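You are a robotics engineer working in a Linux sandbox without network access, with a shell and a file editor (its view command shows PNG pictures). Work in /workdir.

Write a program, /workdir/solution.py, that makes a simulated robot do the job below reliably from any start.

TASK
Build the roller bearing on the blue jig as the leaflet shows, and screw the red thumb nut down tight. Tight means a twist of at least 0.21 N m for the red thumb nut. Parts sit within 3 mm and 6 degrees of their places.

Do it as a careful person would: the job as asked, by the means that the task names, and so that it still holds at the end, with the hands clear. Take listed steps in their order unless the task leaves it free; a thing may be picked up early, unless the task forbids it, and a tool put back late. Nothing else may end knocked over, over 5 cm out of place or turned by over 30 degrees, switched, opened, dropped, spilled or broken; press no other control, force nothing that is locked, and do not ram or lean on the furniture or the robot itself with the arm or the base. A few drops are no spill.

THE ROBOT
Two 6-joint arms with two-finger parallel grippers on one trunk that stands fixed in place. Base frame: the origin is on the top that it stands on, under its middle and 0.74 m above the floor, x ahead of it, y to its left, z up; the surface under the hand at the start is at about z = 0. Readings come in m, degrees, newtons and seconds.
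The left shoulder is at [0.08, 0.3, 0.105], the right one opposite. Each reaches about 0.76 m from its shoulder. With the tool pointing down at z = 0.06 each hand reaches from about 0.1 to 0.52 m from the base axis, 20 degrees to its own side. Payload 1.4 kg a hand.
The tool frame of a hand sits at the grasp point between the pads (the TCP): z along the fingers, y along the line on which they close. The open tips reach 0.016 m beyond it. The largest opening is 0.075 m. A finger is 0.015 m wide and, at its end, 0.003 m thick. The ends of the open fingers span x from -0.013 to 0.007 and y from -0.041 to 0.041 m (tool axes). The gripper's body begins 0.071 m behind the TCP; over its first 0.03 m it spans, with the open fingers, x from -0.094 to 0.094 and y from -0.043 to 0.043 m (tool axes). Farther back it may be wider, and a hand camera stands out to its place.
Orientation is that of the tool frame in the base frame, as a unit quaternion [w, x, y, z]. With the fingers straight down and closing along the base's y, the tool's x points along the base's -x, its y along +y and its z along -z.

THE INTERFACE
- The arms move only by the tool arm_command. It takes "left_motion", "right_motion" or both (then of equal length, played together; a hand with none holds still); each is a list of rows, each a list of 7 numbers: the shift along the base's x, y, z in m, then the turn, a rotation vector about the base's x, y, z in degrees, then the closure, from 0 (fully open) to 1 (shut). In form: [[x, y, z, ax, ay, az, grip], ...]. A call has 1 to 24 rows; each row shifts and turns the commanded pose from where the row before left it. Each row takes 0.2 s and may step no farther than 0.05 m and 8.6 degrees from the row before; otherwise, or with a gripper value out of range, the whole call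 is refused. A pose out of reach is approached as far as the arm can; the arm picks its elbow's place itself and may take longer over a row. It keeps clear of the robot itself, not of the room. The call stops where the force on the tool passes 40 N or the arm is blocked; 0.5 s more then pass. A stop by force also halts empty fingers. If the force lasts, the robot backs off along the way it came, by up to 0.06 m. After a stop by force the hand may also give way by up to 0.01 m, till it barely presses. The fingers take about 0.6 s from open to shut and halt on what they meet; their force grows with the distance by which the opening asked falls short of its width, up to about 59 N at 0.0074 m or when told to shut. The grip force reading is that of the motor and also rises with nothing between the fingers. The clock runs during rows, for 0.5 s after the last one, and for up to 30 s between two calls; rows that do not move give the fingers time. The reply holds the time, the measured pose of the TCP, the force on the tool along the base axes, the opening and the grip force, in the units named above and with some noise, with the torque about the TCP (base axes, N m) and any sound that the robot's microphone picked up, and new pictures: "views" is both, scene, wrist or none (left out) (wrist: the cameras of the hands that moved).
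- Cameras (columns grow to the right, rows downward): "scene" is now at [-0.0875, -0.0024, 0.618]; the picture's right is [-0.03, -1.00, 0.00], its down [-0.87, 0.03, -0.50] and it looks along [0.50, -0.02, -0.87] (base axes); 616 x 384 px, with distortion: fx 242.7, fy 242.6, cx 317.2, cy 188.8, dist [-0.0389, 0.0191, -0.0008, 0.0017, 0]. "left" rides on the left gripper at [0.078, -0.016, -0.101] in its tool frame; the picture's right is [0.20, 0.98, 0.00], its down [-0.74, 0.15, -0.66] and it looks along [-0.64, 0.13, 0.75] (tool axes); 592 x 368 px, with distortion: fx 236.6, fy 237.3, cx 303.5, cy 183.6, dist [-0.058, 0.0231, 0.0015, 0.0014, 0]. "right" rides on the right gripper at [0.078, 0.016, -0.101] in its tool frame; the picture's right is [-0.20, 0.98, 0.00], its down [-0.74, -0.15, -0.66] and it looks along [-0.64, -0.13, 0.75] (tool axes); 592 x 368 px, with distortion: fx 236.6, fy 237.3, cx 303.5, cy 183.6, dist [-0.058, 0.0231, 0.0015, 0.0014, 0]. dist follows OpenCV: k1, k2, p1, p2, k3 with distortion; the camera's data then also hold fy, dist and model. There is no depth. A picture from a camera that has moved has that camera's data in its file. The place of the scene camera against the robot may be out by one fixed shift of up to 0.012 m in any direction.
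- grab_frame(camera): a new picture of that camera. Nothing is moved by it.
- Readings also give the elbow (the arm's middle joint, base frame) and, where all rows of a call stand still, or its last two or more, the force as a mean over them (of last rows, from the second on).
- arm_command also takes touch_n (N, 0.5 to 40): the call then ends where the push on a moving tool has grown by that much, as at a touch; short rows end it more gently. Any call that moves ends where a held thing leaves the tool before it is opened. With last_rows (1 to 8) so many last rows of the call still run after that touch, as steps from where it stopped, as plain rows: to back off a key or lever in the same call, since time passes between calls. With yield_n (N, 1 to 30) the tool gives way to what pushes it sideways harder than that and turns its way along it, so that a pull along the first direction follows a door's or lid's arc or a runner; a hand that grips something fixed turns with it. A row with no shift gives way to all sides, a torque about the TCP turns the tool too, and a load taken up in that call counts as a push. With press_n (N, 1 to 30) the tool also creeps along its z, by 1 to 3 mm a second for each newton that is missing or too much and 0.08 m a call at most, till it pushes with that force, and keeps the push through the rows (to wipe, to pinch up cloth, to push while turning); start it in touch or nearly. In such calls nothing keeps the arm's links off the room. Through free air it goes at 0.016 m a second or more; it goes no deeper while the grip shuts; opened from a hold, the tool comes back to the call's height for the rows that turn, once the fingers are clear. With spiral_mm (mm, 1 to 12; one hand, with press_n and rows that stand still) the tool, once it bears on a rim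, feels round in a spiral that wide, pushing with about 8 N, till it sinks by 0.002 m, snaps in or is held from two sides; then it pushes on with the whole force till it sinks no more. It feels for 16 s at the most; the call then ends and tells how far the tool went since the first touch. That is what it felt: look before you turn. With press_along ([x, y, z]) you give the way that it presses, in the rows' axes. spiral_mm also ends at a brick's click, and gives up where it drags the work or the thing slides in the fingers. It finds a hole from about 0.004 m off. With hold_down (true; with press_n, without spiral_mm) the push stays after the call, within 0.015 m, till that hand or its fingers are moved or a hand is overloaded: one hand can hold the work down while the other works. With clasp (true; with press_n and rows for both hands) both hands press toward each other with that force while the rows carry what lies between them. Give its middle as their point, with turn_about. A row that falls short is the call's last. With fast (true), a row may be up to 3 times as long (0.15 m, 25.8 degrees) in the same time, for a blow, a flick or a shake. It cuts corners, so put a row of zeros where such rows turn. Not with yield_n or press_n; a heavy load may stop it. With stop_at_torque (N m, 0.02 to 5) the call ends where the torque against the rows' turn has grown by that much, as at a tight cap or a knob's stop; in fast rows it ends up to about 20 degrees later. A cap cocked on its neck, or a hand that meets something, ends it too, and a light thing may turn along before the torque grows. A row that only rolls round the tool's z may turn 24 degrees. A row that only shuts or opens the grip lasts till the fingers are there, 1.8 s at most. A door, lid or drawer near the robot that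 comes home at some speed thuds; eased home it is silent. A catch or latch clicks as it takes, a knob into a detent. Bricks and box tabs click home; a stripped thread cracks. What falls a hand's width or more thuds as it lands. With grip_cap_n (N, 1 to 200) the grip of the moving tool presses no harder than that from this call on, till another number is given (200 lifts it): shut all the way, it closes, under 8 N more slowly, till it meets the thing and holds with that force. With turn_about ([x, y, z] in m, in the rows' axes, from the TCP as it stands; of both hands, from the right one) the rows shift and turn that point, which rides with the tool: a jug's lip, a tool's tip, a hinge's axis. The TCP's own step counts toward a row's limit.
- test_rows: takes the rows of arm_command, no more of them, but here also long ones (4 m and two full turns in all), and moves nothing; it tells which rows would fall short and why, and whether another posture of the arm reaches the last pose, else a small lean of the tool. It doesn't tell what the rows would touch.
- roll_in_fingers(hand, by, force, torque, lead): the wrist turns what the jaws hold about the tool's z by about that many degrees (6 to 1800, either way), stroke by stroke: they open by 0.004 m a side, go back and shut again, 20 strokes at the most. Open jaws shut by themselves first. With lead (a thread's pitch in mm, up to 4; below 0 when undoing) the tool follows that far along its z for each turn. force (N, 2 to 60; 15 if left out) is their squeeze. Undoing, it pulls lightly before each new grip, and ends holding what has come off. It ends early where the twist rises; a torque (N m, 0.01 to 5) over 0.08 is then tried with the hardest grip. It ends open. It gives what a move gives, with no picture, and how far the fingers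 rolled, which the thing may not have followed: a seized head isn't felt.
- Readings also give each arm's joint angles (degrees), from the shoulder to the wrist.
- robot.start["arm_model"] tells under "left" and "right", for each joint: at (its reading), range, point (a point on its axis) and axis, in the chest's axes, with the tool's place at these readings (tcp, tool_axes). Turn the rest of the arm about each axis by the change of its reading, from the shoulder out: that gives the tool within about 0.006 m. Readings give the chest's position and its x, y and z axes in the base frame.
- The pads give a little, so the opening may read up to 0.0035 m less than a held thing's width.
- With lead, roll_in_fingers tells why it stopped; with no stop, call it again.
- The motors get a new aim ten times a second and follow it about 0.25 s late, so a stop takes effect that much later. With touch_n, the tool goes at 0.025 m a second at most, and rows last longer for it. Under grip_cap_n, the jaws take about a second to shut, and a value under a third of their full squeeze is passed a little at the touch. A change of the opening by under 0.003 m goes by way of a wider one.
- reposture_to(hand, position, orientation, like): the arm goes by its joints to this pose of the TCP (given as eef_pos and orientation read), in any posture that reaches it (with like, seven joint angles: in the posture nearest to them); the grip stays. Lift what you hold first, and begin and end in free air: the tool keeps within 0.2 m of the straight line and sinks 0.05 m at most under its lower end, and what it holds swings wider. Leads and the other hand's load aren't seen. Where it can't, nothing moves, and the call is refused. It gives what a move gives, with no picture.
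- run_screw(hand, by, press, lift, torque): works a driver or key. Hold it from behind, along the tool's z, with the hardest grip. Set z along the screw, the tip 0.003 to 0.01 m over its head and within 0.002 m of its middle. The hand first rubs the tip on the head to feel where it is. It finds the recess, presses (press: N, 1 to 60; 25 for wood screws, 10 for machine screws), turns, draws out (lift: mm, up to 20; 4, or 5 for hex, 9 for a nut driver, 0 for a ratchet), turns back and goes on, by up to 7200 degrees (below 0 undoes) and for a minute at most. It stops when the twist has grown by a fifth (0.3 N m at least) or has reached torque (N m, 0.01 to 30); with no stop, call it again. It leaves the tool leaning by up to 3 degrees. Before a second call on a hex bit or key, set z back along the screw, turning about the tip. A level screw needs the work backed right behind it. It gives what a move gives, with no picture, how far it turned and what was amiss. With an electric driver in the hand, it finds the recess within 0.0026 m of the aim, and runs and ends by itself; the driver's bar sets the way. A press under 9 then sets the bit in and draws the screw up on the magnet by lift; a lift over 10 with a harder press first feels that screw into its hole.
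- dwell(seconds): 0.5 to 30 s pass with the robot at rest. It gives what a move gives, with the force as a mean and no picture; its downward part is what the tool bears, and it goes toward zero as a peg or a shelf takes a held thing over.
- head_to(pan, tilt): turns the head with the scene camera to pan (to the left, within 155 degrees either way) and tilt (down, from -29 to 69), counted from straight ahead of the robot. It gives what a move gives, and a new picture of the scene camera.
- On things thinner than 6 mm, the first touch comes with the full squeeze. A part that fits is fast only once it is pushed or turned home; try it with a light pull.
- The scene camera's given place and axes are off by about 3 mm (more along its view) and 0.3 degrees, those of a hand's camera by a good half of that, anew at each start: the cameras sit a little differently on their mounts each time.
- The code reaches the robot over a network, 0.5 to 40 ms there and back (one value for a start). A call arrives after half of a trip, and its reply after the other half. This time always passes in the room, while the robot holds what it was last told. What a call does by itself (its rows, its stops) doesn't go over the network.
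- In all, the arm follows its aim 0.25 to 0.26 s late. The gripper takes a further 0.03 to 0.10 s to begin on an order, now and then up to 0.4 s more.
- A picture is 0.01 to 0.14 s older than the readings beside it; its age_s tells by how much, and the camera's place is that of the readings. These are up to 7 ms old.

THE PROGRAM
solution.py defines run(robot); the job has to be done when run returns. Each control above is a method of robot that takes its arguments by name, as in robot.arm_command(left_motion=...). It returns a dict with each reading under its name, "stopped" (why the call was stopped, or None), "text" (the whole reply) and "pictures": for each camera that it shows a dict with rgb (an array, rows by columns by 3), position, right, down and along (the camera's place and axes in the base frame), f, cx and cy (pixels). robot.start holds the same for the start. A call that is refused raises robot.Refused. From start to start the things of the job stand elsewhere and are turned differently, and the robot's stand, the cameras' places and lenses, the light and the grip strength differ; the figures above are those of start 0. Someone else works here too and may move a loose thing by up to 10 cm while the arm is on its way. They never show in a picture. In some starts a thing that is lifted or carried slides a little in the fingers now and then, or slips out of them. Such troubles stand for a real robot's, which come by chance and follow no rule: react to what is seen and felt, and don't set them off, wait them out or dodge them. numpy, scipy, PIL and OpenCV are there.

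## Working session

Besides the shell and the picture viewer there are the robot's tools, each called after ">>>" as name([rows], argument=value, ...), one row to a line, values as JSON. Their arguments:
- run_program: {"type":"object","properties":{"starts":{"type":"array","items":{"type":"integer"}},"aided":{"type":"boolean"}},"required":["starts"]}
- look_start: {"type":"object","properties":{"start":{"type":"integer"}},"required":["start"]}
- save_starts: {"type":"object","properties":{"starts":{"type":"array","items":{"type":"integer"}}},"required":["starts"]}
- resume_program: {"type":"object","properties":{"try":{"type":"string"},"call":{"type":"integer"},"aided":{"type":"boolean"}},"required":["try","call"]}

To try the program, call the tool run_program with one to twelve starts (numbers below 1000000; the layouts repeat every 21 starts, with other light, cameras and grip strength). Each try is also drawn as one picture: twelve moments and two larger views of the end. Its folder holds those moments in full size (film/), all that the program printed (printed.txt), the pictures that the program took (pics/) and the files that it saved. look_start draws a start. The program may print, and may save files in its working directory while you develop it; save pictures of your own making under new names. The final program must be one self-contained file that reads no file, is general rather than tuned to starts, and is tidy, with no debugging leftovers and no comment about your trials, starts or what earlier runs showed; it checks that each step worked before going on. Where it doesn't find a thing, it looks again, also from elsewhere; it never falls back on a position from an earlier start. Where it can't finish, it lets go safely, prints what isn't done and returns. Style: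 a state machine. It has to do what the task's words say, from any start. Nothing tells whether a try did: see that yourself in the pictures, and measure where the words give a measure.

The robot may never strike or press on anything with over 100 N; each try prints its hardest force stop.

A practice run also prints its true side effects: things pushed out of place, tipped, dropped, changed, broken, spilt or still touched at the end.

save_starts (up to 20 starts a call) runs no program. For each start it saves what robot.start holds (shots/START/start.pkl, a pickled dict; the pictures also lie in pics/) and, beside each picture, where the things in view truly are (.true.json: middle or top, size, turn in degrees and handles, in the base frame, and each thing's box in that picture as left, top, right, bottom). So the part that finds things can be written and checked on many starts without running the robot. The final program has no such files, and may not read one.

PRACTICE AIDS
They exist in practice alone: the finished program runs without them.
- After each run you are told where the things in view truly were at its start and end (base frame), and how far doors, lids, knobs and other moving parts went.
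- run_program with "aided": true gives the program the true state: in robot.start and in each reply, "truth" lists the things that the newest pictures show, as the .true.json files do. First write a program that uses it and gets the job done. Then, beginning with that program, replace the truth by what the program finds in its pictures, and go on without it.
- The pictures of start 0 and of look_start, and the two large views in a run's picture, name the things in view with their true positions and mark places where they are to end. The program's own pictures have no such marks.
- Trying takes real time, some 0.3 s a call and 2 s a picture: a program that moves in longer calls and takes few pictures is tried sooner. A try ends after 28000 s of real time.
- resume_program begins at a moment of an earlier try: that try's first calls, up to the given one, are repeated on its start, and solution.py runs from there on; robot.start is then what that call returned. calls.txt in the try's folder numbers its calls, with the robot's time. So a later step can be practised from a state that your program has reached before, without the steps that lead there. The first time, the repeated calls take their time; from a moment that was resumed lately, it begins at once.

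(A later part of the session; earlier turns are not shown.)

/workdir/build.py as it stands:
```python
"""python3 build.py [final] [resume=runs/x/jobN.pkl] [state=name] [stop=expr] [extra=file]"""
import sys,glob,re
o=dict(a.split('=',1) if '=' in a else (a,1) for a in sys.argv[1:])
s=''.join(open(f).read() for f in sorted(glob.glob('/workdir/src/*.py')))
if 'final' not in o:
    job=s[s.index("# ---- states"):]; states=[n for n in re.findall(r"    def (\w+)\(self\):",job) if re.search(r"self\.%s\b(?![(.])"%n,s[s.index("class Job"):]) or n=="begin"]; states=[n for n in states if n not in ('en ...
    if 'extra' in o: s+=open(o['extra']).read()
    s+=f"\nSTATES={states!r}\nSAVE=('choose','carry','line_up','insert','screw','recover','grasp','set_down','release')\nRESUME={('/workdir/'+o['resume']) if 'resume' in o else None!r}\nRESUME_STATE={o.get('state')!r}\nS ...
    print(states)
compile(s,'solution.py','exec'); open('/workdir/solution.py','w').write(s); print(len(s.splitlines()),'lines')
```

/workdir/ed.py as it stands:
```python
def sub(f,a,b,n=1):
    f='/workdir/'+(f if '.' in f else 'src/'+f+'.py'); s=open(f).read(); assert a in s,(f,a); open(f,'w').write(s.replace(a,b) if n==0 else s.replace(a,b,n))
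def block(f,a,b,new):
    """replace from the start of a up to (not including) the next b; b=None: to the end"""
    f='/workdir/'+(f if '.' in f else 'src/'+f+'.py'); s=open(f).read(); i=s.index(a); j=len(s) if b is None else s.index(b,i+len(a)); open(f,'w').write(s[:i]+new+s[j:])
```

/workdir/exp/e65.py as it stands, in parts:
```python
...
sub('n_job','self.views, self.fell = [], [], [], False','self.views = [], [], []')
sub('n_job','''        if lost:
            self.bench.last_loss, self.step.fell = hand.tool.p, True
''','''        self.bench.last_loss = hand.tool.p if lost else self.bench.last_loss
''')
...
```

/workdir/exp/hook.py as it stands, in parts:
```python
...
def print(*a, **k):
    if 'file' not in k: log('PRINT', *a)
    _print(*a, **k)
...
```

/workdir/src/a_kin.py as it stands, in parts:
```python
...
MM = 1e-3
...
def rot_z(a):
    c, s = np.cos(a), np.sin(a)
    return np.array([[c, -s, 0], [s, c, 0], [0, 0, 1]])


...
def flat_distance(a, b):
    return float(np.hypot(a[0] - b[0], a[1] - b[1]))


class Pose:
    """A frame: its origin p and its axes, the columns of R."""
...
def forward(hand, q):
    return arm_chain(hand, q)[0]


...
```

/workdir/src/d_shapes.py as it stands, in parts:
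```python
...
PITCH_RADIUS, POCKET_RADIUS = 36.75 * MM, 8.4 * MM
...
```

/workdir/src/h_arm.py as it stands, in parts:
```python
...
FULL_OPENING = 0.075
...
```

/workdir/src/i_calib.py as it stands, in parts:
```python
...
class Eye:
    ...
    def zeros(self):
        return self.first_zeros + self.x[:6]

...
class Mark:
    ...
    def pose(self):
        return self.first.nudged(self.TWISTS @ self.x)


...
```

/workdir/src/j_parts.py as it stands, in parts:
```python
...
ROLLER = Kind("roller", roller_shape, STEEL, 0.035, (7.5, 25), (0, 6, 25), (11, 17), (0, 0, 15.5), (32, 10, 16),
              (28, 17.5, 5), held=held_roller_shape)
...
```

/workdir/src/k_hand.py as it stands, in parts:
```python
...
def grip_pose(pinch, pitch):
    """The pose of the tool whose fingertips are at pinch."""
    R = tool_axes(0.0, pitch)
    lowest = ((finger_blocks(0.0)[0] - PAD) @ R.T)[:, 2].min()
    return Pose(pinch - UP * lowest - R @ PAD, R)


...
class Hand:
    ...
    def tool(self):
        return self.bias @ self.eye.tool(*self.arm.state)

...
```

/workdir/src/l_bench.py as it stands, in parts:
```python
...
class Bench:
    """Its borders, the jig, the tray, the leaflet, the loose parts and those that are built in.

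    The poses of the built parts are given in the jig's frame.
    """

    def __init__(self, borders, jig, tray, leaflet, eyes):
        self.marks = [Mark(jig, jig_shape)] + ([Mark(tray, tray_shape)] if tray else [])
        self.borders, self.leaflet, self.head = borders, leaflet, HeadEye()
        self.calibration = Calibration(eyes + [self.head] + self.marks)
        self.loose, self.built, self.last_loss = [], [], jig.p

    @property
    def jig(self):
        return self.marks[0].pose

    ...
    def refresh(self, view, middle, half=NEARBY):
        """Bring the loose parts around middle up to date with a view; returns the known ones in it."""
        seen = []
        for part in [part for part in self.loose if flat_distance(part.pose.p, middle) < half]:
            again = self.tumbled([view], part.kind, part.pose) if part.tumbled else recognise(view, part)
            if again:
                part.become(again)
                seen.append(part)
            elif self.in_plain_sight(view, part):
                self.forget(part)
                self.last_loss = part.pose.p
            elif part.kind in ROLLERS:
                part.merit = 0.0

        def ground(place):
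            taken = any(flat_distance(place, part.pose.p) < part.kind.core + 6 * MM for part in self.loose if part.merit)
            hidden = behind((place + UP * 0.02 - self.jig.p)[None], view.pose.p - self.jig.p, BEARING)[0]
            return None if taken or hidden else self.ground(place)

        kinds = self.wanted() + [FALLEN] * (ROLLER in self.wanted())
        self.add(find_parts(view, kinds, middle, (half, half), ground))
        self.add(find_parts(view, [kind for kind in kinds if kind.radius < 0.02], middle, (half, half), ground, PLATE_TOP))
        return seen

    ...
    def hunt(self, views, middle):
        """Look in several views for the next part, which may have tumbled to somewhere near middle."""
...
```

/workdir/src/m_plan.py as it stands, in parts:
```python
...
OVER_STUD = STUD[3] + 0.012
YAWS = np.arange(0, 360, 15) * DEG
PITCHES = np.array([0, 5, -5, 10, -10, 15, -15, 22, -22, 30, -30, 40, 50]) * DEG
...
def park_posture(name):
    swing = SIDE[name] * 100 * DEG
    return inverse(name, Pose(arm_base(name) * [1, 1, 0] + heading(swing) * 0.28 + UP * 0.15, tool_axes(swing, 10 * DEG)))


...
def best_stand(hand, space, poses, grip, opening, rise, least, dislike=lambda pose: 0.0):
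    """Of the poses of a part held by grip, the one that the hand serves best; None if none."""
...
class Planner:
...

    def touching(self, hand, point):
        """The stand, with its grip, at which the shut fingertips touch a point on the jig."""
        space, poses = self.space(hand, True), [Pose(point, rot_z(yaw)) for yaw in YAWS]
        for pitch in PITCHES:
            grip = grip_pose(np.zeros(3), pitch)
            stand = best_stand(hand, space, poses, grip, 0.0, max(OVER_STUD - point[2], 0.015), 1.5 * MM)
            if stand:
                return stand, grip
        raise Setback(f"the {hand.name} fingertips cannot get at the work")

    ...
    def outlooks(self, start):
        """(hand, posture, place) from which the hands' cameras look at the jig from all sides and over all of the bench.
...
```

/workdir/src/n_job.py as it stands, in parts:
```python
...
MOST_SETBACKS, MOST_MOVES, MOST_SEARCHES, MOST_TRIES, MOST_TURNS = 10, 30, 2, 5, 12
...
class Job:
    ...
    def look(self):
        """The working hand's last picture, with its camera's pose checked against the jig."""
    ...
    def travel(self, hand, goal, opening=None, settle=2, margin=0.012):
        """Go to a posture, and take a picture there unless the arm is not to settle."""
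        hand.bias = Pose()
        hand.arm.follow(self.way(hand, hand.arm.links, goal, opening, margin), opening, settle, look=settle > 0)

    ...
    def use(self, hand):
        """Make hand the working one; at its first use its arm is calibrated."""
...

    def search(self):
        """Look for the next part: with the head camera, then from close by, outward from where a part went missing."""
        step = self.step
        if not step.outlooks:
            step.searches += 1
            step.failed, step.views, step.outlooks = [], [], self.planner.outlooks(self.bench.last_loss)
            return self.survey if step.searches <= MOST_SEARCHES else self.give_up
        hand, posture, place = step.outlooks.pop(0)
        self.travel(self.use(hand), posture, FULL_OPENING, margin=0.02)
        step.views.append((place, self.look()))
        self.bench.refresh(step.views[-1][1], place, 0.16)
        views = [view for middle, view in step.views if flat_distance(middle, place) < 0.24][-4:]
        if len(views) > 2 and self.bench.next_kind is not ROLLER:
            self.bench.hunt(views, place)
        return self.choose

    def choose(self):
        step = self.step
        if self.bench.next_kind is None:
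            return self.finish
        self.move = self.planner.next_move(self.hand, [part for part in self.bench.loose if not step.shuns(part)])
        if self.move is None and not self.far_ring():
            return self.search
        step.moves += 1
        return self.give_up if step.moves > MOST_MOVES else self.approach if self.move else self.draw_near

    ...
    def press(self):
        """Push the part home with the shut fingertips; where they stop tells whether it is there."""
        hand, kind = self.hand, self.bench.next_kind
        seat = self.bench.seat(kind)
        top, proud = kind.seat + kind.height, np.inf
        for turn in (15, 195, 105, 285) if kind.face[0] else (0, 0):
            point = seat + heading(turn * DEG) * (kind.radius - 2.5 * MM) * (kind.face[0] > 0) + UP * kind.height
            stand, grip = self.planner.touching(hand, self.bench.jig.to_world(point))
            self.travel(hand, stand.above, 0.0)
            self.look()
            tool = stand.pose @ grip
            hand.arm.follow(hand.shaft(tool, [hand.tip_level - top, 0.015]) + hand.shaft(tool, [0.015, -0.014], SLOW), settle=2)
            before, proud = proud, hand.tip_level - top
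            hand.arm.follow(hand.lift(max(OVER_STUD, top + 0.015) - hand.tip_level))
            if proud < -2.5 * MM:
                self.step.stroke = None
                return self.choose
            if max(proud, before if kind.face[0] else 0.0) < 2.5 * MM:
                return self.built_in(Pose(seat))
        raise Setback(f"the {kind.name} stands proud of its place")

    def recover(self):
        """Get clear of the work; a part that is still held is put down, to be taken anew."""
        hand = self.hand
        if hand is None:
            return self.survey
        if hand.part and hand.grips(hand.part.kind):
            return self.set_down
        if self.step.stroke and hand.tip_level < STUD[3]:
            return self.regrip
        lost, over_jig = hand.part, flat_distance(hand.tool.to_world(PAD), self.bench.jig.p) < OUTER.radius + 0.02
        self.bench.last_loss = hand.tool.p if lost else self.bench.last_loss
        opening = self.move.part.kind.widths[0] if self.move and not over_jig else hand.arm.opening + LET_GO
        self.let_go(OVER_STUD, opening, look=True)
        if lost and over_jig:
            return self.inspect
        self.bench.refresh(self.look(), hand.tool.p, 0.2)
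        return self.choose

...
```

```bash
cd /workdir && cat > exp/e71.py <<'E'
from ed import *
sub('l_bench','self.loose, self.built, self.last_loss = [], [], jig.p','self.loose, self.built, self.losses = [], [], {}')
sub('l_bench','''    The poses of the built parts are given in the jig's frame.
''','''    The poses of the built parts are given in the jig's frame; losses tells where each kind last went missing.
''')
sub('l_bench','self.last_loss = part.pose.p','self.losses[part.kind.righted] = part.pose.p')
block('n_job','    def search(self):','    def choose(','''    def search(self):
        """Look for the next part: with the head camera, then from close by.

        That begins where the part went missing, or else where a parked arm hides the bench from the head.
        """
        step, bench = self.step, self.bench
        if not step.outlooks:
            builder = self.planner.builder.name
            start = bench.losses.get(bench.next_kind, forward(builder, park_posture(builder)).p)
            step.searches += 1
            step.failed, step.views, step.outlooks = [], [], self.planner.outlooks(start)
            return self.survey if step.searches <= MOST_SEARCHES else self.give_up
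        hand, posture, place = step.outlooks.pop(0)
        self.travel(self.use(hand), posture, FULL_OPENING, margin=0.02)
        step.views.append((place, self.look()))
        bench.refresh(step.views[-1][1], place, 0.16)
        views = [view for middle, view in step.views if flat_distance(middle, place) < 0.24][-4:]
        if len(views) > 2 and bench.next_kind is not ROLLER and (bench.next_kind in bench.losses or step.searches > 1):
            bench.hunt(views, place)
        return self.choose

''')
sub('n_job','''        self.bench.last_loss = hand.tool.p if lost else self.bench.last_loss
''','''        if lost:
            self.bench.losses[lost.kind.righted] = hand.tool.p
''')
E
python3 -c "exec(open('exp/e71.py').read())"; grep -n last_loss src/*.py exp/hook.py; python3 build.py; grep -h -B3 "== press" runs/044_*/trace.txt | grep "fit <gen" | cut -c1-110
```

```text
['begin', 'survey', 'search', 'choose', 'draw_near', 'approach', 'grasp', 'set_down', 'carry', 'line_up', 'insert', 'screw', 'regrip', 'release', 'inspect', 'press', 'recover', 'finish', 'give_up']
2900 lines
[ 86  183.5]       fit <genexpr> roller_shape sup 0.71 n 17 d [ 0.9  -0.14 -0.11] [-0.01  0.   -0.  ]
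[ 63  145.8]       fit <genexpr> roller_shape sup 0.68 n 13 d [ 0.19 -0.95 -0.06] [ 0.  0. -0.]
[402  879.6]       fit <genexpr> close_nut_shape sup 0.70 n 42 d [ 0.36 -0.84  0.21] [-0.01 -0.    0.  ]
[ 86  183.6]       fit <genexpr> roller_shape sup 0.71 n 15 d [ 0.58 -0.95 -0.11] [-0.  0.  0.]
[ 83  176.6]       fit <genexpr> roller_shape sup 0.67 n 16 d [ 1.11  0.65 -0.09] [-0.01  0.   -0.  ]
[239  505.9]       fit <genexpr> roller_shape sup 0.27 n 6 d [-1.37  1.94 -0.03] [-0. -0. -0.]
[100  202.0]       fit <genexpr> roller_shape sup 0.67 n 16 d [ 0.93  1.25 -0.07] [-0.01  0.    0.  ]
[216  460.9]       fit <genexpr> roller_shape sup 0.67 n 16 d [ 0.61  1.29 -0.09] [-0.01 -0.   -0.  ]
[234  497.3]       fit <genexpr> roller_shape sup 0.96 n 23 d [ 0.9  -2.    0.06] [0. 0. 0.]
[272  573.4]       fit <genexpr> roller_shape sup 0.29 n 7 d [-1.68 -0.32 -0.01] [ 0. -0.  0.]
[492 1050.9]       fit <genexpr> close_nut_shape sup 0.73 n 44 d [ 0.13 -0.86  0.19] [-0. -0.  0.]
[129  284.8]       fit <genexpr> roller_shape sup 1.00 n 10 d [ 0.12 -0.1  -0.01] [-0. -0. -0.]
[144  321.0]       fit <genexpr> roller_shape sup 0.62 n 15 d [-0.37 -0.75  0.06] [ 0.  0. -0.]
[195  421.4]       fit <genexpr> roller_shape sup 1.00 n 12 d [2.86 1.25 0.11] [0. 0. 0.]
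[264  556.3]       fit <genexpr> roller_shape sup 0.73 n 8 d [0.67 0.42 0.04] [-0.  0. -0.]
[340  726.2]       fit <genexpr> roller_shape sup 0.00 n 0 d [0. 0. 0.] [0. 0. 0.]
[ 22   61.3]       fit <genexpr> inner_ring_shape sup 0.00 n 0 d [0. 0. 0.] [0. 0. 0.]
[399  898.9]       fit <genexpr> close_nut_shape sup 0.68 n 41 d [0.91 0.33 0.17] [-0. -0. -0.]
[ 88  186.8]       fit <genexpr> roller_shape sup 0.71 n 17 d [ 0.04  0.2  -0.11] [-0.01  0.   -0.  ]
[435  911.1]       fit <genexpr> close_nut_shape sup 0.68 n 41 d [ 0.42 -0.67  0.18] [-0.   -0.01  0.  ]
[ 95  195.9]       fit <genexpr> roller_shape sup 0.62 n 15 d [ 1.25  0.82 -0.07] [-0.01  0.    0.  ]
[433  955.9]       fit <genexpr> close_nut_shape sup 0.67 n 40 d [-0.39 -0.82  0.14] [-0. -0.  0.]
[ 87  171.1]       fit <genexpr> roller_shape sup 0.88 n 21 d [3.19 0.1  0.1 ] [0.   0.01 0.  ]
[359  787.9]       fit <genexpr> close_nut_shape sup 0.68 n 41 d [ 0.64 -0.56  0.25] [-0.01 -0.01  0.  ]
```

```bash
cd /workdir && cat > exp/q25.py <<'E'
import sys,re,glob
res={}
for f in sorted(sum((glob.glob(f'/workdir/runs/{b}_*/trace.txt') for b in sys.argv[1:]),[])):
    L=open(f).read().split('\n')
    for i,l in enumerate(L):
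        m=re.search(r'== press (\d+)',l)
        if not m: continue
        k=int(m[1]); j=i+1; z=[]
        while j<len(L) and '==' not in L[j]:
            mm=re.search(r'miss .* mm \[(.*)\]',L[j])
            if mm: z.append(float(mm[1].split()[-1])-14)
            j+=1
        m2=re.search(r'== (\w+) (\d+)',L[j]) if j<len(L) else None
        ok='+' if m2 and int(m2[2])>k else '!' if m2 and m2[1]=='recover' else '-'
        res.setdefault(('roller' if 2<=k<14 else str(k),ok),[]).append('/'.join('%.1f'%x for x in z[1::3]))
for k,r in sorted(res.items()): print(k,' '.join(r))
E
python3 exp/q25.py 038 039 040 042 043 044
```

```text
('0', '-') -13.8 -14.7 -13.9
('1', '-') -15.0 -13.6 -14.4 -13.4 -15.6 -14.1
('14', '+') -0.7/-0.7 -0.1/0.4 0.2/0.4 -0.6/0.3 -0.8/-0.2 -0.5/-0.5 -0.4/0.2 -0.7/-0.4 -0.6/-0.4
('14', '-') -8.8 -8.1 -8.2
('15', '-') -13.9 -13.2 -13.8 -13.4 -14.2 -12.9 -13.5 -12.6
('16', '!') 31.2/30.1/30.7/31.3
('16', '-') -9.2 -9.1 -9.9
('17', '+') -0.5/-0.7 -0.3/-0.4 -0.5/-0.6 -0.1/0.2 0.0/-0.4 -0.3/-0.2 -0.9/-1.0 -0.6/-0.5 -0.1/-0.1 0.2/0.2 -0.4/-0.6 -0.7/-0.9
('17', '-') -15.3 -15.2 -13.5 -14.0 -13.7 -12.3 -13.5
('roller', '+') 0.7 0.8 0.6 0.0 0.0 -0.6 0.2 0.3 0.9 0.5 0.6 0.7 0.8 1.2 1.0 0.9 1.3 1.4 1.3 0.4 -0.3 -0.2 0.0 0.8 0.7 0.4 0.5 0.4 0.4 0.7 1.4 0.9 1.6 1.3 0.3 -0.8 -0.1 -0.2 -0.4 -0.2 -0.5 1.0 0.1 1.2 1.6 1.0 0.6 0.2 0.5
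('roller', '-') -9.2 -2.6 -9.0 -5.8 -7.3 -7.8
```

```bash
cd /workdir && cat > exp/e72.py <<'E'
from ed import *
block('m_plan','    def touching(','            if stand:\n                return stand, grip','''    def touching(self, hand, point):
        """The stand, with its grip, at which the shut fingertips touch a point on the jig; their slanting side is best outside."""
        space, poses, out = self.space(hand, True), [Pose(point, rot_z(yaw)) for yaw in YAWS], (point - self.bench.jig.p) / PITCH_RADIUS
        for pitch in PITCHES:
            grip = grip_pose(np.zeros(3), pitch)
            stand = best_stand(hand, space, poses, grip, 0.0, max(OVER_STUD - point[2], 0.015), 1.5 * MM,
                               lambda pose: max(0.0, -pose.R[:, 0] @ out))
''')
sub('n_job','if proud < -2.5 * MM:','if proud < -2 * MM:')
E
python3 -c "exec(open('exp/e72.py').read())"; python3 build.py
```

```text
['begin', 'survey', 'search', 'choose', 'draw_near', 'approach', 'grasp', 'set_down', 'carry', 'line_up', 'insert', 'screw', 'regrip', 'release', 'inspect', 'press', 'recover', 'finish', 'give_up']
2901 lines
```

>>> run_program(starts=[162,163,164,165,166,167,168,169,170,176,172,181])

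```text
start 162: the program ran to its end; ended at 979 s after 466 calls; force stops 0; side effects: none; picture: runs/045_start162/film.png
truly, at the start (base frame, m): bearing roller middle [0.422, 0.043, 0.013], turned -132.0 degrees; bearing roller middle [0.452, 0.104, 0.013], turned -160.0 degrees; bearing roller middle [0.125, -0.081, 0.013], turned -171.0 degrees; bearing roller middle [0.454, -0.08, 0.013], turned -60.0 degrees; bearing roller middle [0.484, 0.206, 0.013], turned -61.0 degrees; bearing roller middle [0.208, -0.051, 0.013], turned 10.0 degrees; bearing roller middle [0.221, 0.115, 0.013], turned -138.0 degrees; bearing roller middle [0.374, 0.035, 0.013], turned -66.0 degrees; bearing roller middle [0.155, 0.081, 0.013], turned -178.0 degrees; bearing roller middle [0.413, -0.148, 0.013], turned -45.0 degrees; bearing roller middle [0.365, 0.255, 0.013], turned 177.0 degrees; bearing roller middle [0.478, 0.053, 0.013], turned 127.0 degrees; ribbed inner ring middle [0.236, 0.309, 0.016], turned 5.0 degrees; brass cage middle [0.132, 0.162, 0.013], turned 146.0 degrees; wide outer ring middle [0.448, 0.474, 0.018], turned 34.0 degrees; thin angle ring middle [0.291, 0.462, 0.007], turned -107.0 degrees
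truly, at the end (base frame, m): bearing roller middle [0.336, 0.152, 0.03], turned 7.0 degrees; bearing roller middle [0.34, 0.089, 0.03], turned -145.0 degrees; bearing roller middle [0.321, 0.083, 0.03], turned -154.0 degrees; bearing roller middle [0.352, 0.104, 0.03], turned -60.0 degrees; bearing roller middle [0.3, 0.15, 0.03], turned 121.0 degrees; bearing roller middle [0.356, 0.122, 0.03], turned 73.0 degrees; bearing roller middle [0.284, 0.118, 0.03], turned 138.0 degrees; bearing roller middle [0.318, 0.156, 0.03], turned 100.0 degrees; bearing roller middle [0.289, 0.1, 0.03], turned 140.0 degrees; bearing roller middle [0.288, 0.136, 0.03], turned 87.0 degrees; bearing roller middle [0.35, 0.14, 0.03], turned -152.0 degrees; bearing roller middle [0.303, 0.088, 0.03], turned 173.0 degrees; ribbed inner ring middle [0.32, 0.12, 0.028], turned -55.0 degrees; brass cage middle [0.319, 0.12, 0.025], turned 123.0 degrees; wide outer ring middle [0.321, 0.12, 0.03], turned -26.0 degrees; thin angle ring middle [0.32, 0.12, 0.05], turned 179.0 degrees
The bearing is built and the thumb nut is tight.
calls 466 built 18

start 163: the program ran to its end; ended at 951 s after 451 calls; force stops 0; side effects: none; picture: runs/045_start163/film.png
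truly, at the start (base frame, m): bearing roller middle [0.162, 0.069, 0.013], turned 107.0 degrees; bearing roller middle [0.542, -0.213, 0.013], turned 110.0 degrees; bearing roller middle [0.169, 0.119, 0.013], turned -12.0 degrees; bearing roller middle [0.444, -0.016, 0.013], turned 128.0 degrees; bearing roller middle [0.453, 0.022, 0.013], turned -19.0 degrees; bearing roller middle [0.591, -0.19, 0.013], turned 16.0 degrees; bearing roller middle [0.098, -0.038, 0.013], turned 65.0 degrees; bearing roller middle [0.386, -0.081, 0.013], turned -85.0 degrees; bearing roller middle [0.41, -0.164, 0.013], turned 157.0 degrees; bearing roller middle [0.353, -0.377, 0.013], turned -48.0 degrees; bearing roller middle [0.252, 0.132, 0.013], turned 178.0 degrees; bearing roller middle [0.295, -0.37, 0.013], turned 20.0 degrees; ribbed inner ring middle [0.175, -0.042, 0.016], turned -59.0 degrees; brass cage middle [0.388, 0.194, 0.013], turned -144.0 degrees; wide outer ring middle [0.404, 0.399, 0.018], turned 40.0 degrees; thin angle ring middle [0.235, 0.292, 0.007], turned -113.0 degrees
truly, at the end (base frame, m): bearing roller middle [0.318, -0.016, 0.03], turned 91.0 degrees; bearing roller middle [0.288, 0.039, 0.03], turned -25.0 degrees; bearing roller middle [0.283, 0.021, 0.03], turned -102.0 degrees; bearing roller middle [0.287, 0.003, 0.03], turned -83.0 degrees; bearing roller middle [0.351, 0.038, 0.03], turned -80.0 degrees; bearing roller middle [0.351, 0.001, 0.03], turned 59.0 degrees; bearing roller middle [0.32, 0.056, 0.03], turned -161.0 degrees; bearing roller middle [0.302, 0.052, 0.03], turned -172.0 degrees; bearing roller middle [0.3, -0.011, 0.03], turned -118.0 degrees; bearing roller middle [0.338, 0.051, 0.03], turned 26.0 degrees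; bearing roller middle [0.356, 0.019, 0.03], turned -153.0 degrees; bearing roller middle [0.336, -0.012, 0.03], turned -5.0 degrees; ribbed inner ring middle [0.32, 0.02, 0.028], turned -30.0 degrees; brass cage middle [0.319, 0.02, 0.025], turned 148.0 degrees; wide outer ring middle [0.319, 0.021, 0.03], turned -32.0 degrees; thin angle ring middle [0.32, 0.02, 0.05], turned -173.0 degrees
Setback: the fingers missed the roller
Setback: the fingers missed the roller
The bearing is built and the thumb nut is tight.
calls 451 built 18

start 164: the program ran to its end; ended at 1420 s after 425 calls; force stops 0; side effects: none; picture: runs/045_start164/film.png
truly, at the start (base frame, m): bearing roller middle [0.536, -0.191, 0.013], turned 81.0 degrees; bearing roller middle [0.22, 0.027, 0.013], turned 107.0 degrees; bearing roller middle [0.201, 0.157, 0.013], turned 23.0 degrees; bearing roller middle [0.208, 0.096, 0.013], turned -76.0 degrees; bearing roller middle [0.246, 0.221, 0.013], turned 151.0 degrees; bearing roller middle [0.463, 0.088, 0.013], turned 158.0 degrees; bearing roller middle [0.425, -0.128, 0.013], turned 165.0 degrees; bearing roller middle [0.2, -0.219, 0.013], turned -32.0 degrees; bearing roller middle [0.165, -0.092, 0.013], turned -86.0 degrees; bearing roller middle [0.486, 0.04, 0.013], turned -147.0 degrees; bearing roller middle [0.139, 0.042, 0.013], turned 171.0 degrees; bearing roller middle [0.442, 0.034, 0.013], turned 47.0 degrees; ribbed inner ring middle [0.262, 0.293, 0.016], turned -85.0 degrees; brass cage middle [0.441, -0.045, 0.013], turned 174.0 degrees; wide outer ring middle [0.41, 0.285, 0.018], turned -170.0 degrees; thin angle ring middle [0.318, 0.434, 0.007], turned 107.0 degrees
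truly, at the end (base frame, m): bearing roller middle [0.288, 0.1, 0.03], turned 32.0 degrees; bearing roller middle [0.319, 0.156, 0.03], turned 145.0 degrees; bearing roller middle [0.283, 0.119, 0.03], turned -180.0 degrees; bearing roller middle [0.338, 0.089, 0.03], turned -139.0 degrees; bearing roller middle [0.287, 0.137, 0.03], turned -56.0 degrees; bearing roller middle [0.302, 0.088, 0.03], turned -60.0 degrees; bearing roller middle [0.32, 0.083, 0.03], turned -84.0 degrees; bearing roller middle [0.3, 0.151, 0.03], turned -85.0 degrees; brass cage middle [0.319, 0.12, 0.025], turned 61.0 degrees; wide outer ring middle [0.319, 0.12, 0.03], turned 158.0 degrees; thin angle ring middle [0.32, 0.12, 0.05], turned 47.0 degrees; clamp disc middle [0.32, 0.119, 0.062], turned -130.0 degrees; red thumb nut middle [0.545, -0.111, 0.008], turned 177.0 degrees
Not done: thumb nut
calls 425 built 17

start 165: the program ran to its end; ended at 961 s after 441 calls; force stops 0; side effects: none; picture: runs/045_start165/film.png
truly, at the start (base frame, m): bearing roller middle [0.083, 0.11, 0.013], turned 174.0 degrees; bearing roller middle [0.438, 0.241, 0.013], turned 178.0 degrees; bearing roller middle [0.213, 0.254, 0.013], turned 127.0 degrees; bearing roller middle [0.227, 0.027, 0.013], turned -75.0 degrees; bearing roller middle [0.46, -0.253, 0.013], turned 44.0 degrees; bearing roller middle [0.204, -0.182, 0.013], turned -117.0 degrees; bearing roller middle [0.186, 0.094, 0.013], turned 23.0 degrees; bearing roller middle [0.174, 0.032, 0.013], turned -86.0 degrees; bearing roller middle [0.475, -0.061, 0.013], turned 17.0 degrees; bearing roller middle [0.469, -0.097, 0.013], turned -2.0 degrees; bearing roller middle [0.28, -0.278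, 0.013], turned -44.0 degrees; bearing roller middle [0.3, 0.016, 0.013], turned -55.0 degrees; ribbed inner ring middle [0.188, 0.361, 0.016], turned -172.0 degrees; brass cage middle [0.346, 0.32, 0.013], turned -141.0 degrees; wide outer ring middle [0.38, 0.51, 0.018], turned 50.0 degrees; thin angle ring middle [0.097, 0.461, 0.007], turned 73.0 degrees
truly, at the end (base frame, m): bearing roller middle [0.283, 0.12, 0.03], turned 99.0 degrees; bearing roller middle [0.319, 0.157, 0.03], turned -122.0 degrees; bearing roller middle [0.301, 0.152, 0.03], turned -145.0 degrees; bearing roller middle [0.351, 0.14, 0.03], turned 0.0 degrees; bearing roller middle [0.302, 0.089, 0.03], turned 88.0 degrees; bearing roller middle [0.339, 0.089, 0.03], turned 12.0 degrees; bearing roller middle [0.32, 0.084, 0.03], turned 9.0 degrees; bearing roller middle [0.288, 0.102, 0.03], turned -145.0 degrees; bearing roller middle [0.288, 0.138, 0.03], turned 145.0 degrees; bearing roller middle [0.337, 0.152, 0.03], turned 120.0 degrees; bearing roller middle [0.356, 0.122, 0.03], turned -6.0 degrees; ribbed inner ring middle [0.32, 0.12, 0.028], turned 82.0 degrees; brass cage middle [0.319, 0.121, 0.025], turned -179.0 degrees; wide outer ring middle [0.32, 0.121, 0.03], turned -11.0 degrees; thin angle ring middle [0.32, 0.12, 0.05], turned -40.0 degrees; clamp disc middle [0.319, 0.12, 0.062], turned -67.0 degrees
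The bearing is built and the thumb nut is tight.
calls 441 built 18

start 166: the program ran to its end; ended at 882 s after 390 calls; force stops 0; side effects: none; picture: runs/045_start166/film.png
truly, at the start (base frame, m): bearing roller middle [0.15, 0.25, 0.013], turned -176.0 degrees; bearing roller middle [0.352, 0.018, 0.013], turned -69.0 degrees; bearing roller middle [0.235, 0.011, 0.013], turned 64.0 degrees; bearing roller middle [0.307, -0.215, 0.013], turned -169.0 degrees; bearing roller middle [0.22, 0.21, 0.013], turned -164.0 degrees; bearing roller middle [0.186, -0.006, 0.013], turned 104.0 degrees; bearing roller middle [0.428, 0.249, 0.013], turned 170.0 degrees; bearing roller middle [0.467, -0.026, 0.013], turned 155.0 degrees; bearing roller middle [0.185, -0.156, 0.013], turned -40.0 degrees; bearing roller middle [0.456, 0.141, 0.013], turned -177.0 degrees; bearing roller middle [0.182, 0.078, 0.013], turned -92.0 degrees; bearing roller middle [0.234, -0.215, 0.013], turned 30.0 degrees; ribbed inner ring middle [0.447, 0.078, 0.016], turned 99.0 degrees; brass cage middle [0.333, 0.254, 0.013], turned -177.0 degrees; wide outer ring middle [0.345, 0.384, 0.018], turned -65.0 degrees; clamp disc middle [0.47, -0.147, 0.005], turned -107.0 degrees
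truly, at the end (base frame, m): bearing roller middle [0.337, 0.152, 0.03], turned -146.0 degrees; bearing roller middle [0.351, 0.139, 0.03], turned -6.0 degrees; bearing roller middle [0.284, 0.12, 0.03], turned -25.0 degrees; bearing roller middle [0.351, 0.102, 0.03], turned -49.0 degrees; bearing roller middle [0.356, 0.121, 0.03], turned -149.0 degrees; bearing roller middle [0.319, 0.156, 0.03], turned -121.0 degrees; bearing roller middle [0.288, 0.102, 0.03], turned 49.0 degrees; bearing roller middle [0.301, 0.089, 0.03], turned 20.0 degrees; bearing roller middle [0.338, 0.089, 0.03], turned 85.0 degrees; bearing roller middle [0.319, 0.084, 0.03], turned -179.0 degrees; bearing roller middle [0.301, 0.151, 0.03], turned 58.0 degrees; bearing roller middle [0.288, 0.138, 0.03], turned 59.0 degrees; ribbed inner ring middle [0.32, 0.12, 0.028], turned -156.0 degrees; brass cage middle [0.319, 0.12, 0.025], turned -150.0 degrees; wide outer ring middle [0.319, 0.12, 0.03], turned -112.0 degrees; thin angle ring middle [0.32, 0.12, 0.05], turned 124.0 degrees
Setback: the fingers did not get down beside the inner ring
The bearing is built and the thumb nut is tight.
calls 390 built 18

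start 167: the program ran to its end; ended at 931 s after 466 calls; force stops 0; side effects: none; picture: runs/045_start167/film.png
truly, at the start (base frame, m): bearing roller middle [0.208, -0.353, 0.013], turned 32.0 degrees; bearing roller middle [0.177, -0.087, 0.013], turned 35.0 degrees; bearing roller middle [0.171, -0.188, 0.013], turned -176.0 degrees; bearing roller middle [0.197, -0.13, 0.013], turned -109.0 degrees; bearing roller middle [0.312, -0.381, 0.013], turned 128.0 degrees; bearing roller middle [0.076, 0.069, 0.013], turned -119.0 degrees; bearing roller middle [0.443, 0.011, 0.013], turned -40.0 degrees; bearing roller middle [0.31, -0.342, 0.013], turned 4.0 degrees; bearing roller middle [0.462, -0.138, 0.013], turned -59.0 degrees; bearing roller middle [0.467, 0.079, 0.013], turned 145.0 degrees; bearing roller middle [0.148, -0.024, 0.013], turned -33.0 degrees; bearing roller middle [0.394, -0.263, 0.013], turned -63.0 degrees; ribbed inner ring middle [0.153, 0.157, 0.016], turned 54.0 degrees; brass cage middle [0.436, 0.188, 0.013], turned -113.0 degrees; wide outer ring middle [0.228, 0.316, 0.018], turned 175.0 degrees; thin angle ring middle [0.297, 0.196, 0.007], turned 164.0 degrees
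truly, at the end (base frame, m): bearing roller middle [0.288, 0.038, 0.03], turned -159.0 degrees; bearing roller middle [0.356, 0.02, 0.03], turned 95.0 degrees; bearing roller middle [0.351, 0.001, 0.03], turned 154.0 degrees; bearing roller middle [0.319, 0.057, 0.03], turned 119.0 degrees; bearing roller middle [0.337, -0.012, 0.03], turned 99.0 degrees; bearing roller middle [0.288, 0.002, 0.03], turned 137.0 degrees; bearing roller middle [0.351, 0.038, 0.03], turned -98.0 degrees; bearing roller middle [0.338, 0.051, 0.03], turned 66.0 degrees; bearing roller middle [0.301, -0.011, 0.03], turned -67.0 degrees; bearing roller middle [0.319, -0.017, 0.03], turned 171.0 degrees; bearing roller middle [0.283, 0.02, 0.03], turned -109.0 degrees; bearing roller middle [0.301, 0.051, 0.03], turned 57.0 degrees; ribbed inner ring middle [0.32, 0.02, 0.028], turned 54.0 degrees; brass cage middle [0.319, 0.02, 0.025], turned -60.0 degrees; wide outer ring middle [0.319, 0.021, 0.03], turned 147.0 degrees; thin angle ring middle [0.32, 0.02, 0.05], turned 149.0 degrees
The bearing is built and the thumb nut is tight.
calls 466 built 18

start 168: the program ran to its end; ended at 1288 s after 558 calls; force stops 0; side effects: none; picture: runs/045_start168/film.png
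truly, at the start (base frame, m): bearing roller middle [0.371, 0.034, 0.013], turned -11.0 degrees; bearing roller middle [0.405, -0.027, 0.013], turned 166.0 degrees; bearing roller middle [0.161, -0.002, 0.013], turned 150.0 degrees; bearing roller middle [0.151, -0.265, 0.013], turned 159.0 degrees; bearing roller middle [0.386, -0.158, 0.013], turned 7.0 degrees; bearing roller middle [0.286, 0.178, 0.013], turned -119.0 degrees; bearing roller middle [0.143, -0.141, 0.013], turned 156.0 degrees; bearing roller middle [0.356, -0.216, 0.013], turned -36.0 degrees; bearing roller middle [0.521, -0.222, 0.013], turned 149.0 degrees; bearing roller middle [0.12, -0.034, 0.013], turned 118.0 degrees; bearing roller middle [0.264, -0.31, 0.013], turned -114.0 degrees; bearing roller middle [0.119, 0.108, 0.013], turned -142.0 degrees; ribbed inner ring middle [0.157, 0.18, 0.016], turned 170.0 degrees; brass cage middle [0.299, 0.31, 0.013], turned 5.0 degrees; wide outer ring middle [0.414, 0.465, 0.018], turned -38.0 degrees; clamp disc middle [0.41, 0.102, 0.005], turned -79.0 degrees
truly, at the end (base frame, m): bearing roller middle [0.269, 0.034, 0.03], turned -36.0 degrees; bearing roller middle [0.25, 0.103, 0.03], turned -97.0 degrees; bearing roller middle [0.269, 0.107, 0.03], turned -75.0 degrees; bearing roller middle [0.238, 0.089, 0.03], turned -52.0 degrees; bearing roller middle [0.133, 0.012, 0.007], turned -105.0 degrees; bearing roller middle [0.232, 0.07, 0.03], turned 109.0 degrees; bearing roller middle [0.238, 0.052, 0.03], turned 173.0 degrees; bearing roller middle [0.288, 0.038, 0.03], turned -75.0 degrees; bearing roller middle [0.251, 0.039, 0.03], turned -62.0 degrees; bearing roller middle [0.301, 0.089, 0.03], turned -151.0 degrees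; bearing roller middle [0.287, 0.102, 0.03], turned -174.0 degrees; bearing roller middle [0.306, 0.071, 0.03], turned -81.0 degrees; ribbed inner ring middle [0.27, 0.07, 0.028], turned 154.0 degrees; brass cage middle [0.269, 0.071, 0.025], turned -59.0 degrees; wide outer ring middle [0.414, 0.465, 0.018], turned -38.0 degrees; thin angle ring middle [0.192, 0.403, 0.007], turned 116.0 degrees
Setback: the fingers did not get down beside the fallen roller
Not done: roller, outer ring, angle ring, clamp disc, thumb nut
calls 558 built 13

start 169: the program ran to its end; ended at 897 s after 376 calls; force stops 0; side effects: none; picture: runs/045_start169/film.png
truly, at the start (base frame, m): bearing roller middle [0.2, -0.022, 0.013], turned 37.0 degrees; bearing roller middle [0.229, 0.047, 0.013], turned 94.0 degrees; bearing roller middle [0.439, -0.025, 0.013], turned 6.0 degrees; bearing roller middle [0.551, -0.164, 0.013], turned 70.0 degrees; bearing roller middle [0.398, -0.084, 0.013], turned 27.0 degrees; bearing roller middle [0.108, 0.003, 0.013], turned 28.0 degrees; bearing roller middle [0.115, 0.147, 0.013], turned -97.0 degrees; bearing roller middle [0.411, -0.265, 0.013], turned -48.0 degrees; bearing roller middle [0.24, -0.23, 0.013], turned 154.0 degrees; bearing roller middle [0.297, 0.017, 0.013], turned -137.0 degrees; bearing roller middle [0.158, -0.03, 0.013], turned 67.0 degrees; bearing roller middle [0.402, -0.215, 0.013], turned -143.0 degrees; ribbed inner ring middle [0.194, 0.2, 0.016], turned -9.0 degrees; brass cage middle [0.35, 0.315, 0.013], turned -83.0 degrees; wide outer ring middle [0.374, 0.475, 0.018], turned 77.0 degrees; thin angle ring middle [0.221, 0.383, 0.007], turned 82.0 degrees
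truly, at the end (base frame, m): bearing roller middle [0.319, 0.083, 0.03], turned 22.0 degrees; bearing roller middle [0.319, 0.156, 0.03], turned -164.0 degrees; bearing roller middle [0.301, 0.151, 0.03], turned 22.0 degrees; bearing roller middle [0.337, 0.088, 0.03], turned -109.0 degrees; bearing roller middle [0.288, 0.102, 0.03], turned -41.0 degrees; bearing roller middle [0.351, 0.139, 0.03], turned -36.0 degrees; bearing roller middle [0.337, 0.152, 0.03], turned 132.0 degrees; bearing roller middle [0.3, 0.088, 0.03], turned -161.0 degrees; bearing roller middle [0.356, 0.12, 0.03], turned -106.0 degrees; bearing roller middle [0.283, 0.12, 0.03], turned -2.0 degrees; bearing roller middle [0.288, 0.138, 0.03], turned -113.0 degrees; ribbed inner ring middle [0.32, 0.12, 0.028], turned -24.0 degrees; brass cage middle [0.319, 0.12, 0.025], turned -150.0 degrees; wide outer ring middle [0.319, 0.12, 0.03], turned -1.0 degrees; thin angle ring middle [0.32, 0.12, 0.05], turned 7.0 degrees; clamp disc middle [0.319, 0.12, 0.062], turned -150.0 degrees
Setback: the left arm stopped: stopped in row 9 (left hand): the held thing left the tool; the commanded pose is now the measured one
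Setback: the left arm stopped: stopped in row 15 (left hand): the held thing left the tool; the commanded pose is now the measured one
The bearing is built and the thumb nut is tight.
calls 376 built 18

start 170: the program ran to its end; ended at 907 s after 424 calls; force stops 0; side effects: none; picture: runs/045_start170/film.png
truly, at the start (base frame, m): bearing roller middle [0.459, -0.132, 0.013], turned -45.0 degrees; bearing roller middle [0.151, -0.349, 0.013], turned -13.0 degrees; bearing roller middle [0.53, -0.526, 0.013], turned 161.0 degrees; bearing roller middle [0.11, -0.182, 0.013], turned -136.0 degrees; bearing roller middle [0.347, -0.599, 0.013], turned 31.0 degrees; bearing roller middle [0.211, -0.536, 0.013], turned -65.0 degrees; bearing roller middle [0.459, -0.299, 0.013], turned -171.0 degrees; bearing roller middle [0.202, -0.377, 0.013], turned -124.0 degrees; bearing roller middle [0.401, -0.508, 0.013], turned 14.0 degrees; bearing roller middle [0.472, -0.067, 0.013], turned -57.0 degrees; bearing roller middle [0.21, -0.207, 0.013], turned 124.0 degrees; bearing roller middle [0.38, -0.589, 0.013], turned 91.0 degrees; ribbed inner ring middle [0.183, 0.17, 0.016], turned -85.0 degrees; brass cage middle [0.172, -0.04, 0.013], turned -47.0 degrees; wide outer ring middle [0.382, 0.097, 0.018], turned 98.0 degrees; thin angle ring middle [0.385, -0.046, 0.007], turned -66.0 degrees
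truly, at the end (base frame, m): bearing roller middle [0.288, -0.199, 0.03], turned -150.0 degrees; bearing roller middle [0.301, -0.212, 0.03], turned -43.0 degrees; bearing roller middle [0.338, -0.149, 0.03], turned -122.0 degrees; bearing roller middle [0.319, -0.217, 0.03], turned -30.0 degrees; bearing roller middle [0.283, -0.181, 0.03], turned 69.0 degrees; bearing roller middle [0.319, -0.144, 0.03], turned 119.0 degrees; bearing roller middle [0.301, -0.149, 0.03], turned -75.0 degrees; wide outer ring middle [0.319, -0.18, 0.03], turned 152.0 degrees; thin angle ring middle [0.32, -0.18, 0.05], turned -84.0 degrees; clamp disc middle [0.32, -0.181, 0.062], turned -150.0 degrees; red thumb nut middle [0.32, -0.18, 0.075], turned 135.0 degrees; roller rack middle [0.3, -0.4, 0.006], turned -90.0 degrees
Setback: the fingers did not get down beside the roller
Setback: the right arm stopped: stopped in row 9 (right hand): the held thing left the tool; the commanded pose is now the measured one
Setback: the right arm stopped: stopped in row 9 (right hand): the held thing left the tool; the commanded pose is now the measured one
Setback: the fingers did not get down beside the clamp disc
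The bearing is built and the thumb nut is tight.
calls 424 built 18

start 176: the program ran to its end; ended at 1294 s after 582 calls; force stops 0; side effects: none; picture: runs/045_start176/film.png
truly, at the start (base frame, m): bearing roller middle [0.573, -0.084, 0.013], turned -121.0 degrees; bearing roller middle [0.359, -0.223, 0.013], turned 51.0 degrees; bearing roller middle [0.528, 0.066, 0.013], turned 119.0 degrees; bearing roller middle [0.084, -0.027, 0.013], turned -139.0 degrees; bearing roller middle [0.213, 0.132, 0.013], turned -180.0 degrees; bearing roller middle [0.465, 0.163, 0.013], turned 42.0 degrees; bearing roller middle [0.315, -0.24, 0.013], turned 45.0 degrees; bearing roller middle [0.34, -0.183, 0.013], turned 155.0 degrees; bearing roller middle [0.375, -0.161, 0.013], turned 174.0 degrees; bearing roller middle [0.168, -0.229, 0.013], turned -65.0 degrees; bearing roller middle [0.214, -0.253, 0.013], turned 102.0 degrees; bearing roller middle [0.472, -0.2, 0.013], turned 52.0 degrees; ribbed inner ring middle [0.626, 0.06, 0.016], turned -59.0 degrees; brass cage middle [0.543, -0.209, 0.013], turned 93.0 degrees; wide outer ring middle [0.802, -0.09, 0.018], turned -46.0 degrees; thin angle ring middle [0.748, 0.12, 0.007], turned 81.0 degrees
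truly, at the end (base frame, m): bearing roller middle [0.469, -0.033, 0.03], turned -55.0 degrees; bearing roller middle [0.451, -0.101, 0.03], turned -4.0 degrees; bearing roller middle [0.438, -0.052, 0.03], turned 28.0 degrees; bearing roller middle [0.451, -0.039, 0.03], turned -78.0 degrees; bearing roller middle [0.469, -0.106, 0.03], turned -36.0 degrees; wide outer ring middle [0.469, -0.069, 0.03], turned -78.0 degrees; thin angle ring middle [0.47, -0.07, 0.05], turned -96.0 degrees; clamp disc middle [0.469, -0.07, 0.062], turned -92.0 degrees; red thumb nut middle [0.47, -0.07, 0.075], turned -104.0 degrees
Setback: the roller did not go in
The bearing is built and the thumb nut is tight.
calls 582 built 18

start 172: the program ran to its end; ended at 930 s after 429 calls; force stops 0; side effects: none; picture: runs/045_start172/film.png
truly, at the start (base frame, m): bearing roller middle [0.318, 0.066, 0.013], turned 87.0 degrees; bearing roller middle [0.236, 0.153, 0.013], turned 171.0 degrees; bearing roller middle [0.448, 0.04, 0.013], turned -78.0 degrees; bearing roller middle [0.359, -0.06, 0.013], turned -38.0 degrees; bearing roller middle [0.325, -0.158, 0.013], turned -61.0 degrees; bearing roller middle [0.183, 0.183, 0.013], turned -175.0 degrees; bearing roller middle [0.264, 0.115, 0.013], turned -95.0 degrees; bearing roller middle [0.078, -0.102, 0.013], turned -96.0 degrees; bearing roller middle [0.389, 0.296, 0.013], turned 84.0 degrees; bearing roller middle [0.428, -0.066, 0.013], turned -77.0 degrees; bearing roller middle [0.093, 0.112, 0.013], turned -168.0 degrees; bearing roller middle [0.146, 0.092, 0.013], turned -74.0 degrees; ribbed inner ring middle [0.383, 0.487, 0.016], turned 19.0 degrees; brass cage middle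 [0.535, 0.123, 0.013], turned -102.0 degrees; wide outer ring middle [0.618, 0.423, 0.018], turned -47.0 degrees; thin angle ring middle [0.319, 0.357, 0.007], turned 149.0 degrees
truly, at the end (base frame, m): bearing roller middle [0.356, 0.167, 0.03], turned 148.0 degrees; bearing roller middle [0.347, 0.151, 0.03], turned 157.0 degrees; bearing roller middle [0.391, 0.106, 0.03], turned -21.0 degrees; bearing roller middle [0.372, 0.176, 0.03], turned -4.0 degrees; bearing roller middle [0.417, 0.152, 0.03], turned 45.0 degrees; bearing roller middle [0.39, 0.177, 0.03], turned -101.0 degrees; bearing roller middle [0.407, 0.168, 0.03], turned 30.0 degrees; bearing roller middle [0.372, 0.106, 0.03], turned -6.0 degrees; bearing roller middle [0.346, 0.132, 0.03], turned -93.0 degrees; bearing roller middle [0.407, 0.116, 0.03], turned -137.0 degrees; bearing roller middle [0.355, 0.116, 0.03], turned -103.0 degrees; ribbed inner ring middle [0.382, 0.141, 0.028], turned -40.0 degrees; brass cage middle [0.381, 0.142, 0.025], turned 15.0 degrees; wide outer ring middle [0.382, 0.142, 0.03], turned -67.0 degrees; thin angle ring middle [0.382, 0.142, 0.05], turned 104.0 degrees; clamp disc middle [0.381, 0.141, 0.062], turned -58.0 degrees
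Setback: the left arm stopped: stopped in row 10 (left hand): the held thing left the tool; the commanded pose is now the measured one
The bearing is built and the thumb nut is tight.
calls 429 built 18

start 181: the program ran to its end; ended at 947 s after 447 calls; force stops 0; side effects: none; picture: runs/045_start181/film.png
truly, at the start (base frame, m): bearing roller middle [0.459, 0.257, 0.013], turned 28.0 degrees; bearing roller middle [0.375, -0.18, 0.013], turned 145.0 degrees; bearing roller middle [0.074, 0.115, 0.013], turned -137.0 degrees; bearing roller middle [0.488, 0.057, 0.013], turned 79.0 degrees; bearing roller middle [0.303, 0.36, 0.013], turned -82.0 degrees; bearing roller middle [0.346, 0.365, 0.013], turned 155.0 degrees; bearing roller middle [0.466, -0.085, 0.013], turned -67.0 degrees; bearing roller middle [0.169, 0.025, 0.013], turned 121.0 degrees; bearing roller middle [0.417, 0.105, 0.013], turned 129.0 degrees; bearing roller middle [0.429, 0.068, 0.013], turned -111.0 degrees; bearing roller middle [0.26, -0.133, 0.013], turned -62.0 degrees; bearing roller middle [0.212, 0.249, 0.013], turned -51.0 degrees; ribbed inner ring middle [0.314, 0.483, 0.016], turned 2.0 degrees; brass cage middle [0.162, 0.16, 0.013], turned -136.0 degrees; wide outer ring middle [0.455, 0.564, 0.018], turned -75.0 degrees; thin angle ring middle [0.129, 0.475, 0.007], turned 22.0 degrees
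truly, at the end (base frame, m): bearing roller middle [0.351, 0.239, 0.03], turned 103.0 degrees; bearing roller middle [0.288, 0.238, 0.03], turned -81.0 degrees; bearing roller middle [0.338, 0.188, 0.03], turned -121.0 degrees; bearing roller middle [0.301, 0.189, 0.03], turned -101.0 degrees; bearing roller middle [0.356, 0.221, 0.03], turned -96.0 degrees; bearing roller middle [0.319, 0.257, 0.03], turned -159.0 degrees; bearing roller middle [0.351, 0.202, 0.03], turned -67.0 degrees; bearing roller middle [0.319, 0.184, 0.03], turned 107.0 degrees; bearing roller middle [0.301, 0.252, 0.03], turned -116.0 degrees; bearing roller middle [0.288, 0.203, 0.03], turned -138.0 degrees; bearing roller middle [0.338, 0.252, 0.03], turned -61.0 degrees; bearing roller middle [0.283, 0.221, 0.03], turned -35.0 degrees; ribbed inner ring middle [0.32, 0.22, 0.028], turned -43.0 degrees; brass cage middle [0.319, 0.221, 0.025], turned -90.0 degrees; wide outer ring middle [0.32, 0.219, 0.03], turned -77.0 degrees; thin angle ring middle [0.32, 0.22, 0.05], turned -68.0 degrees
The bearing is built and the thumb nut is tight.
calls 447 built 18
```

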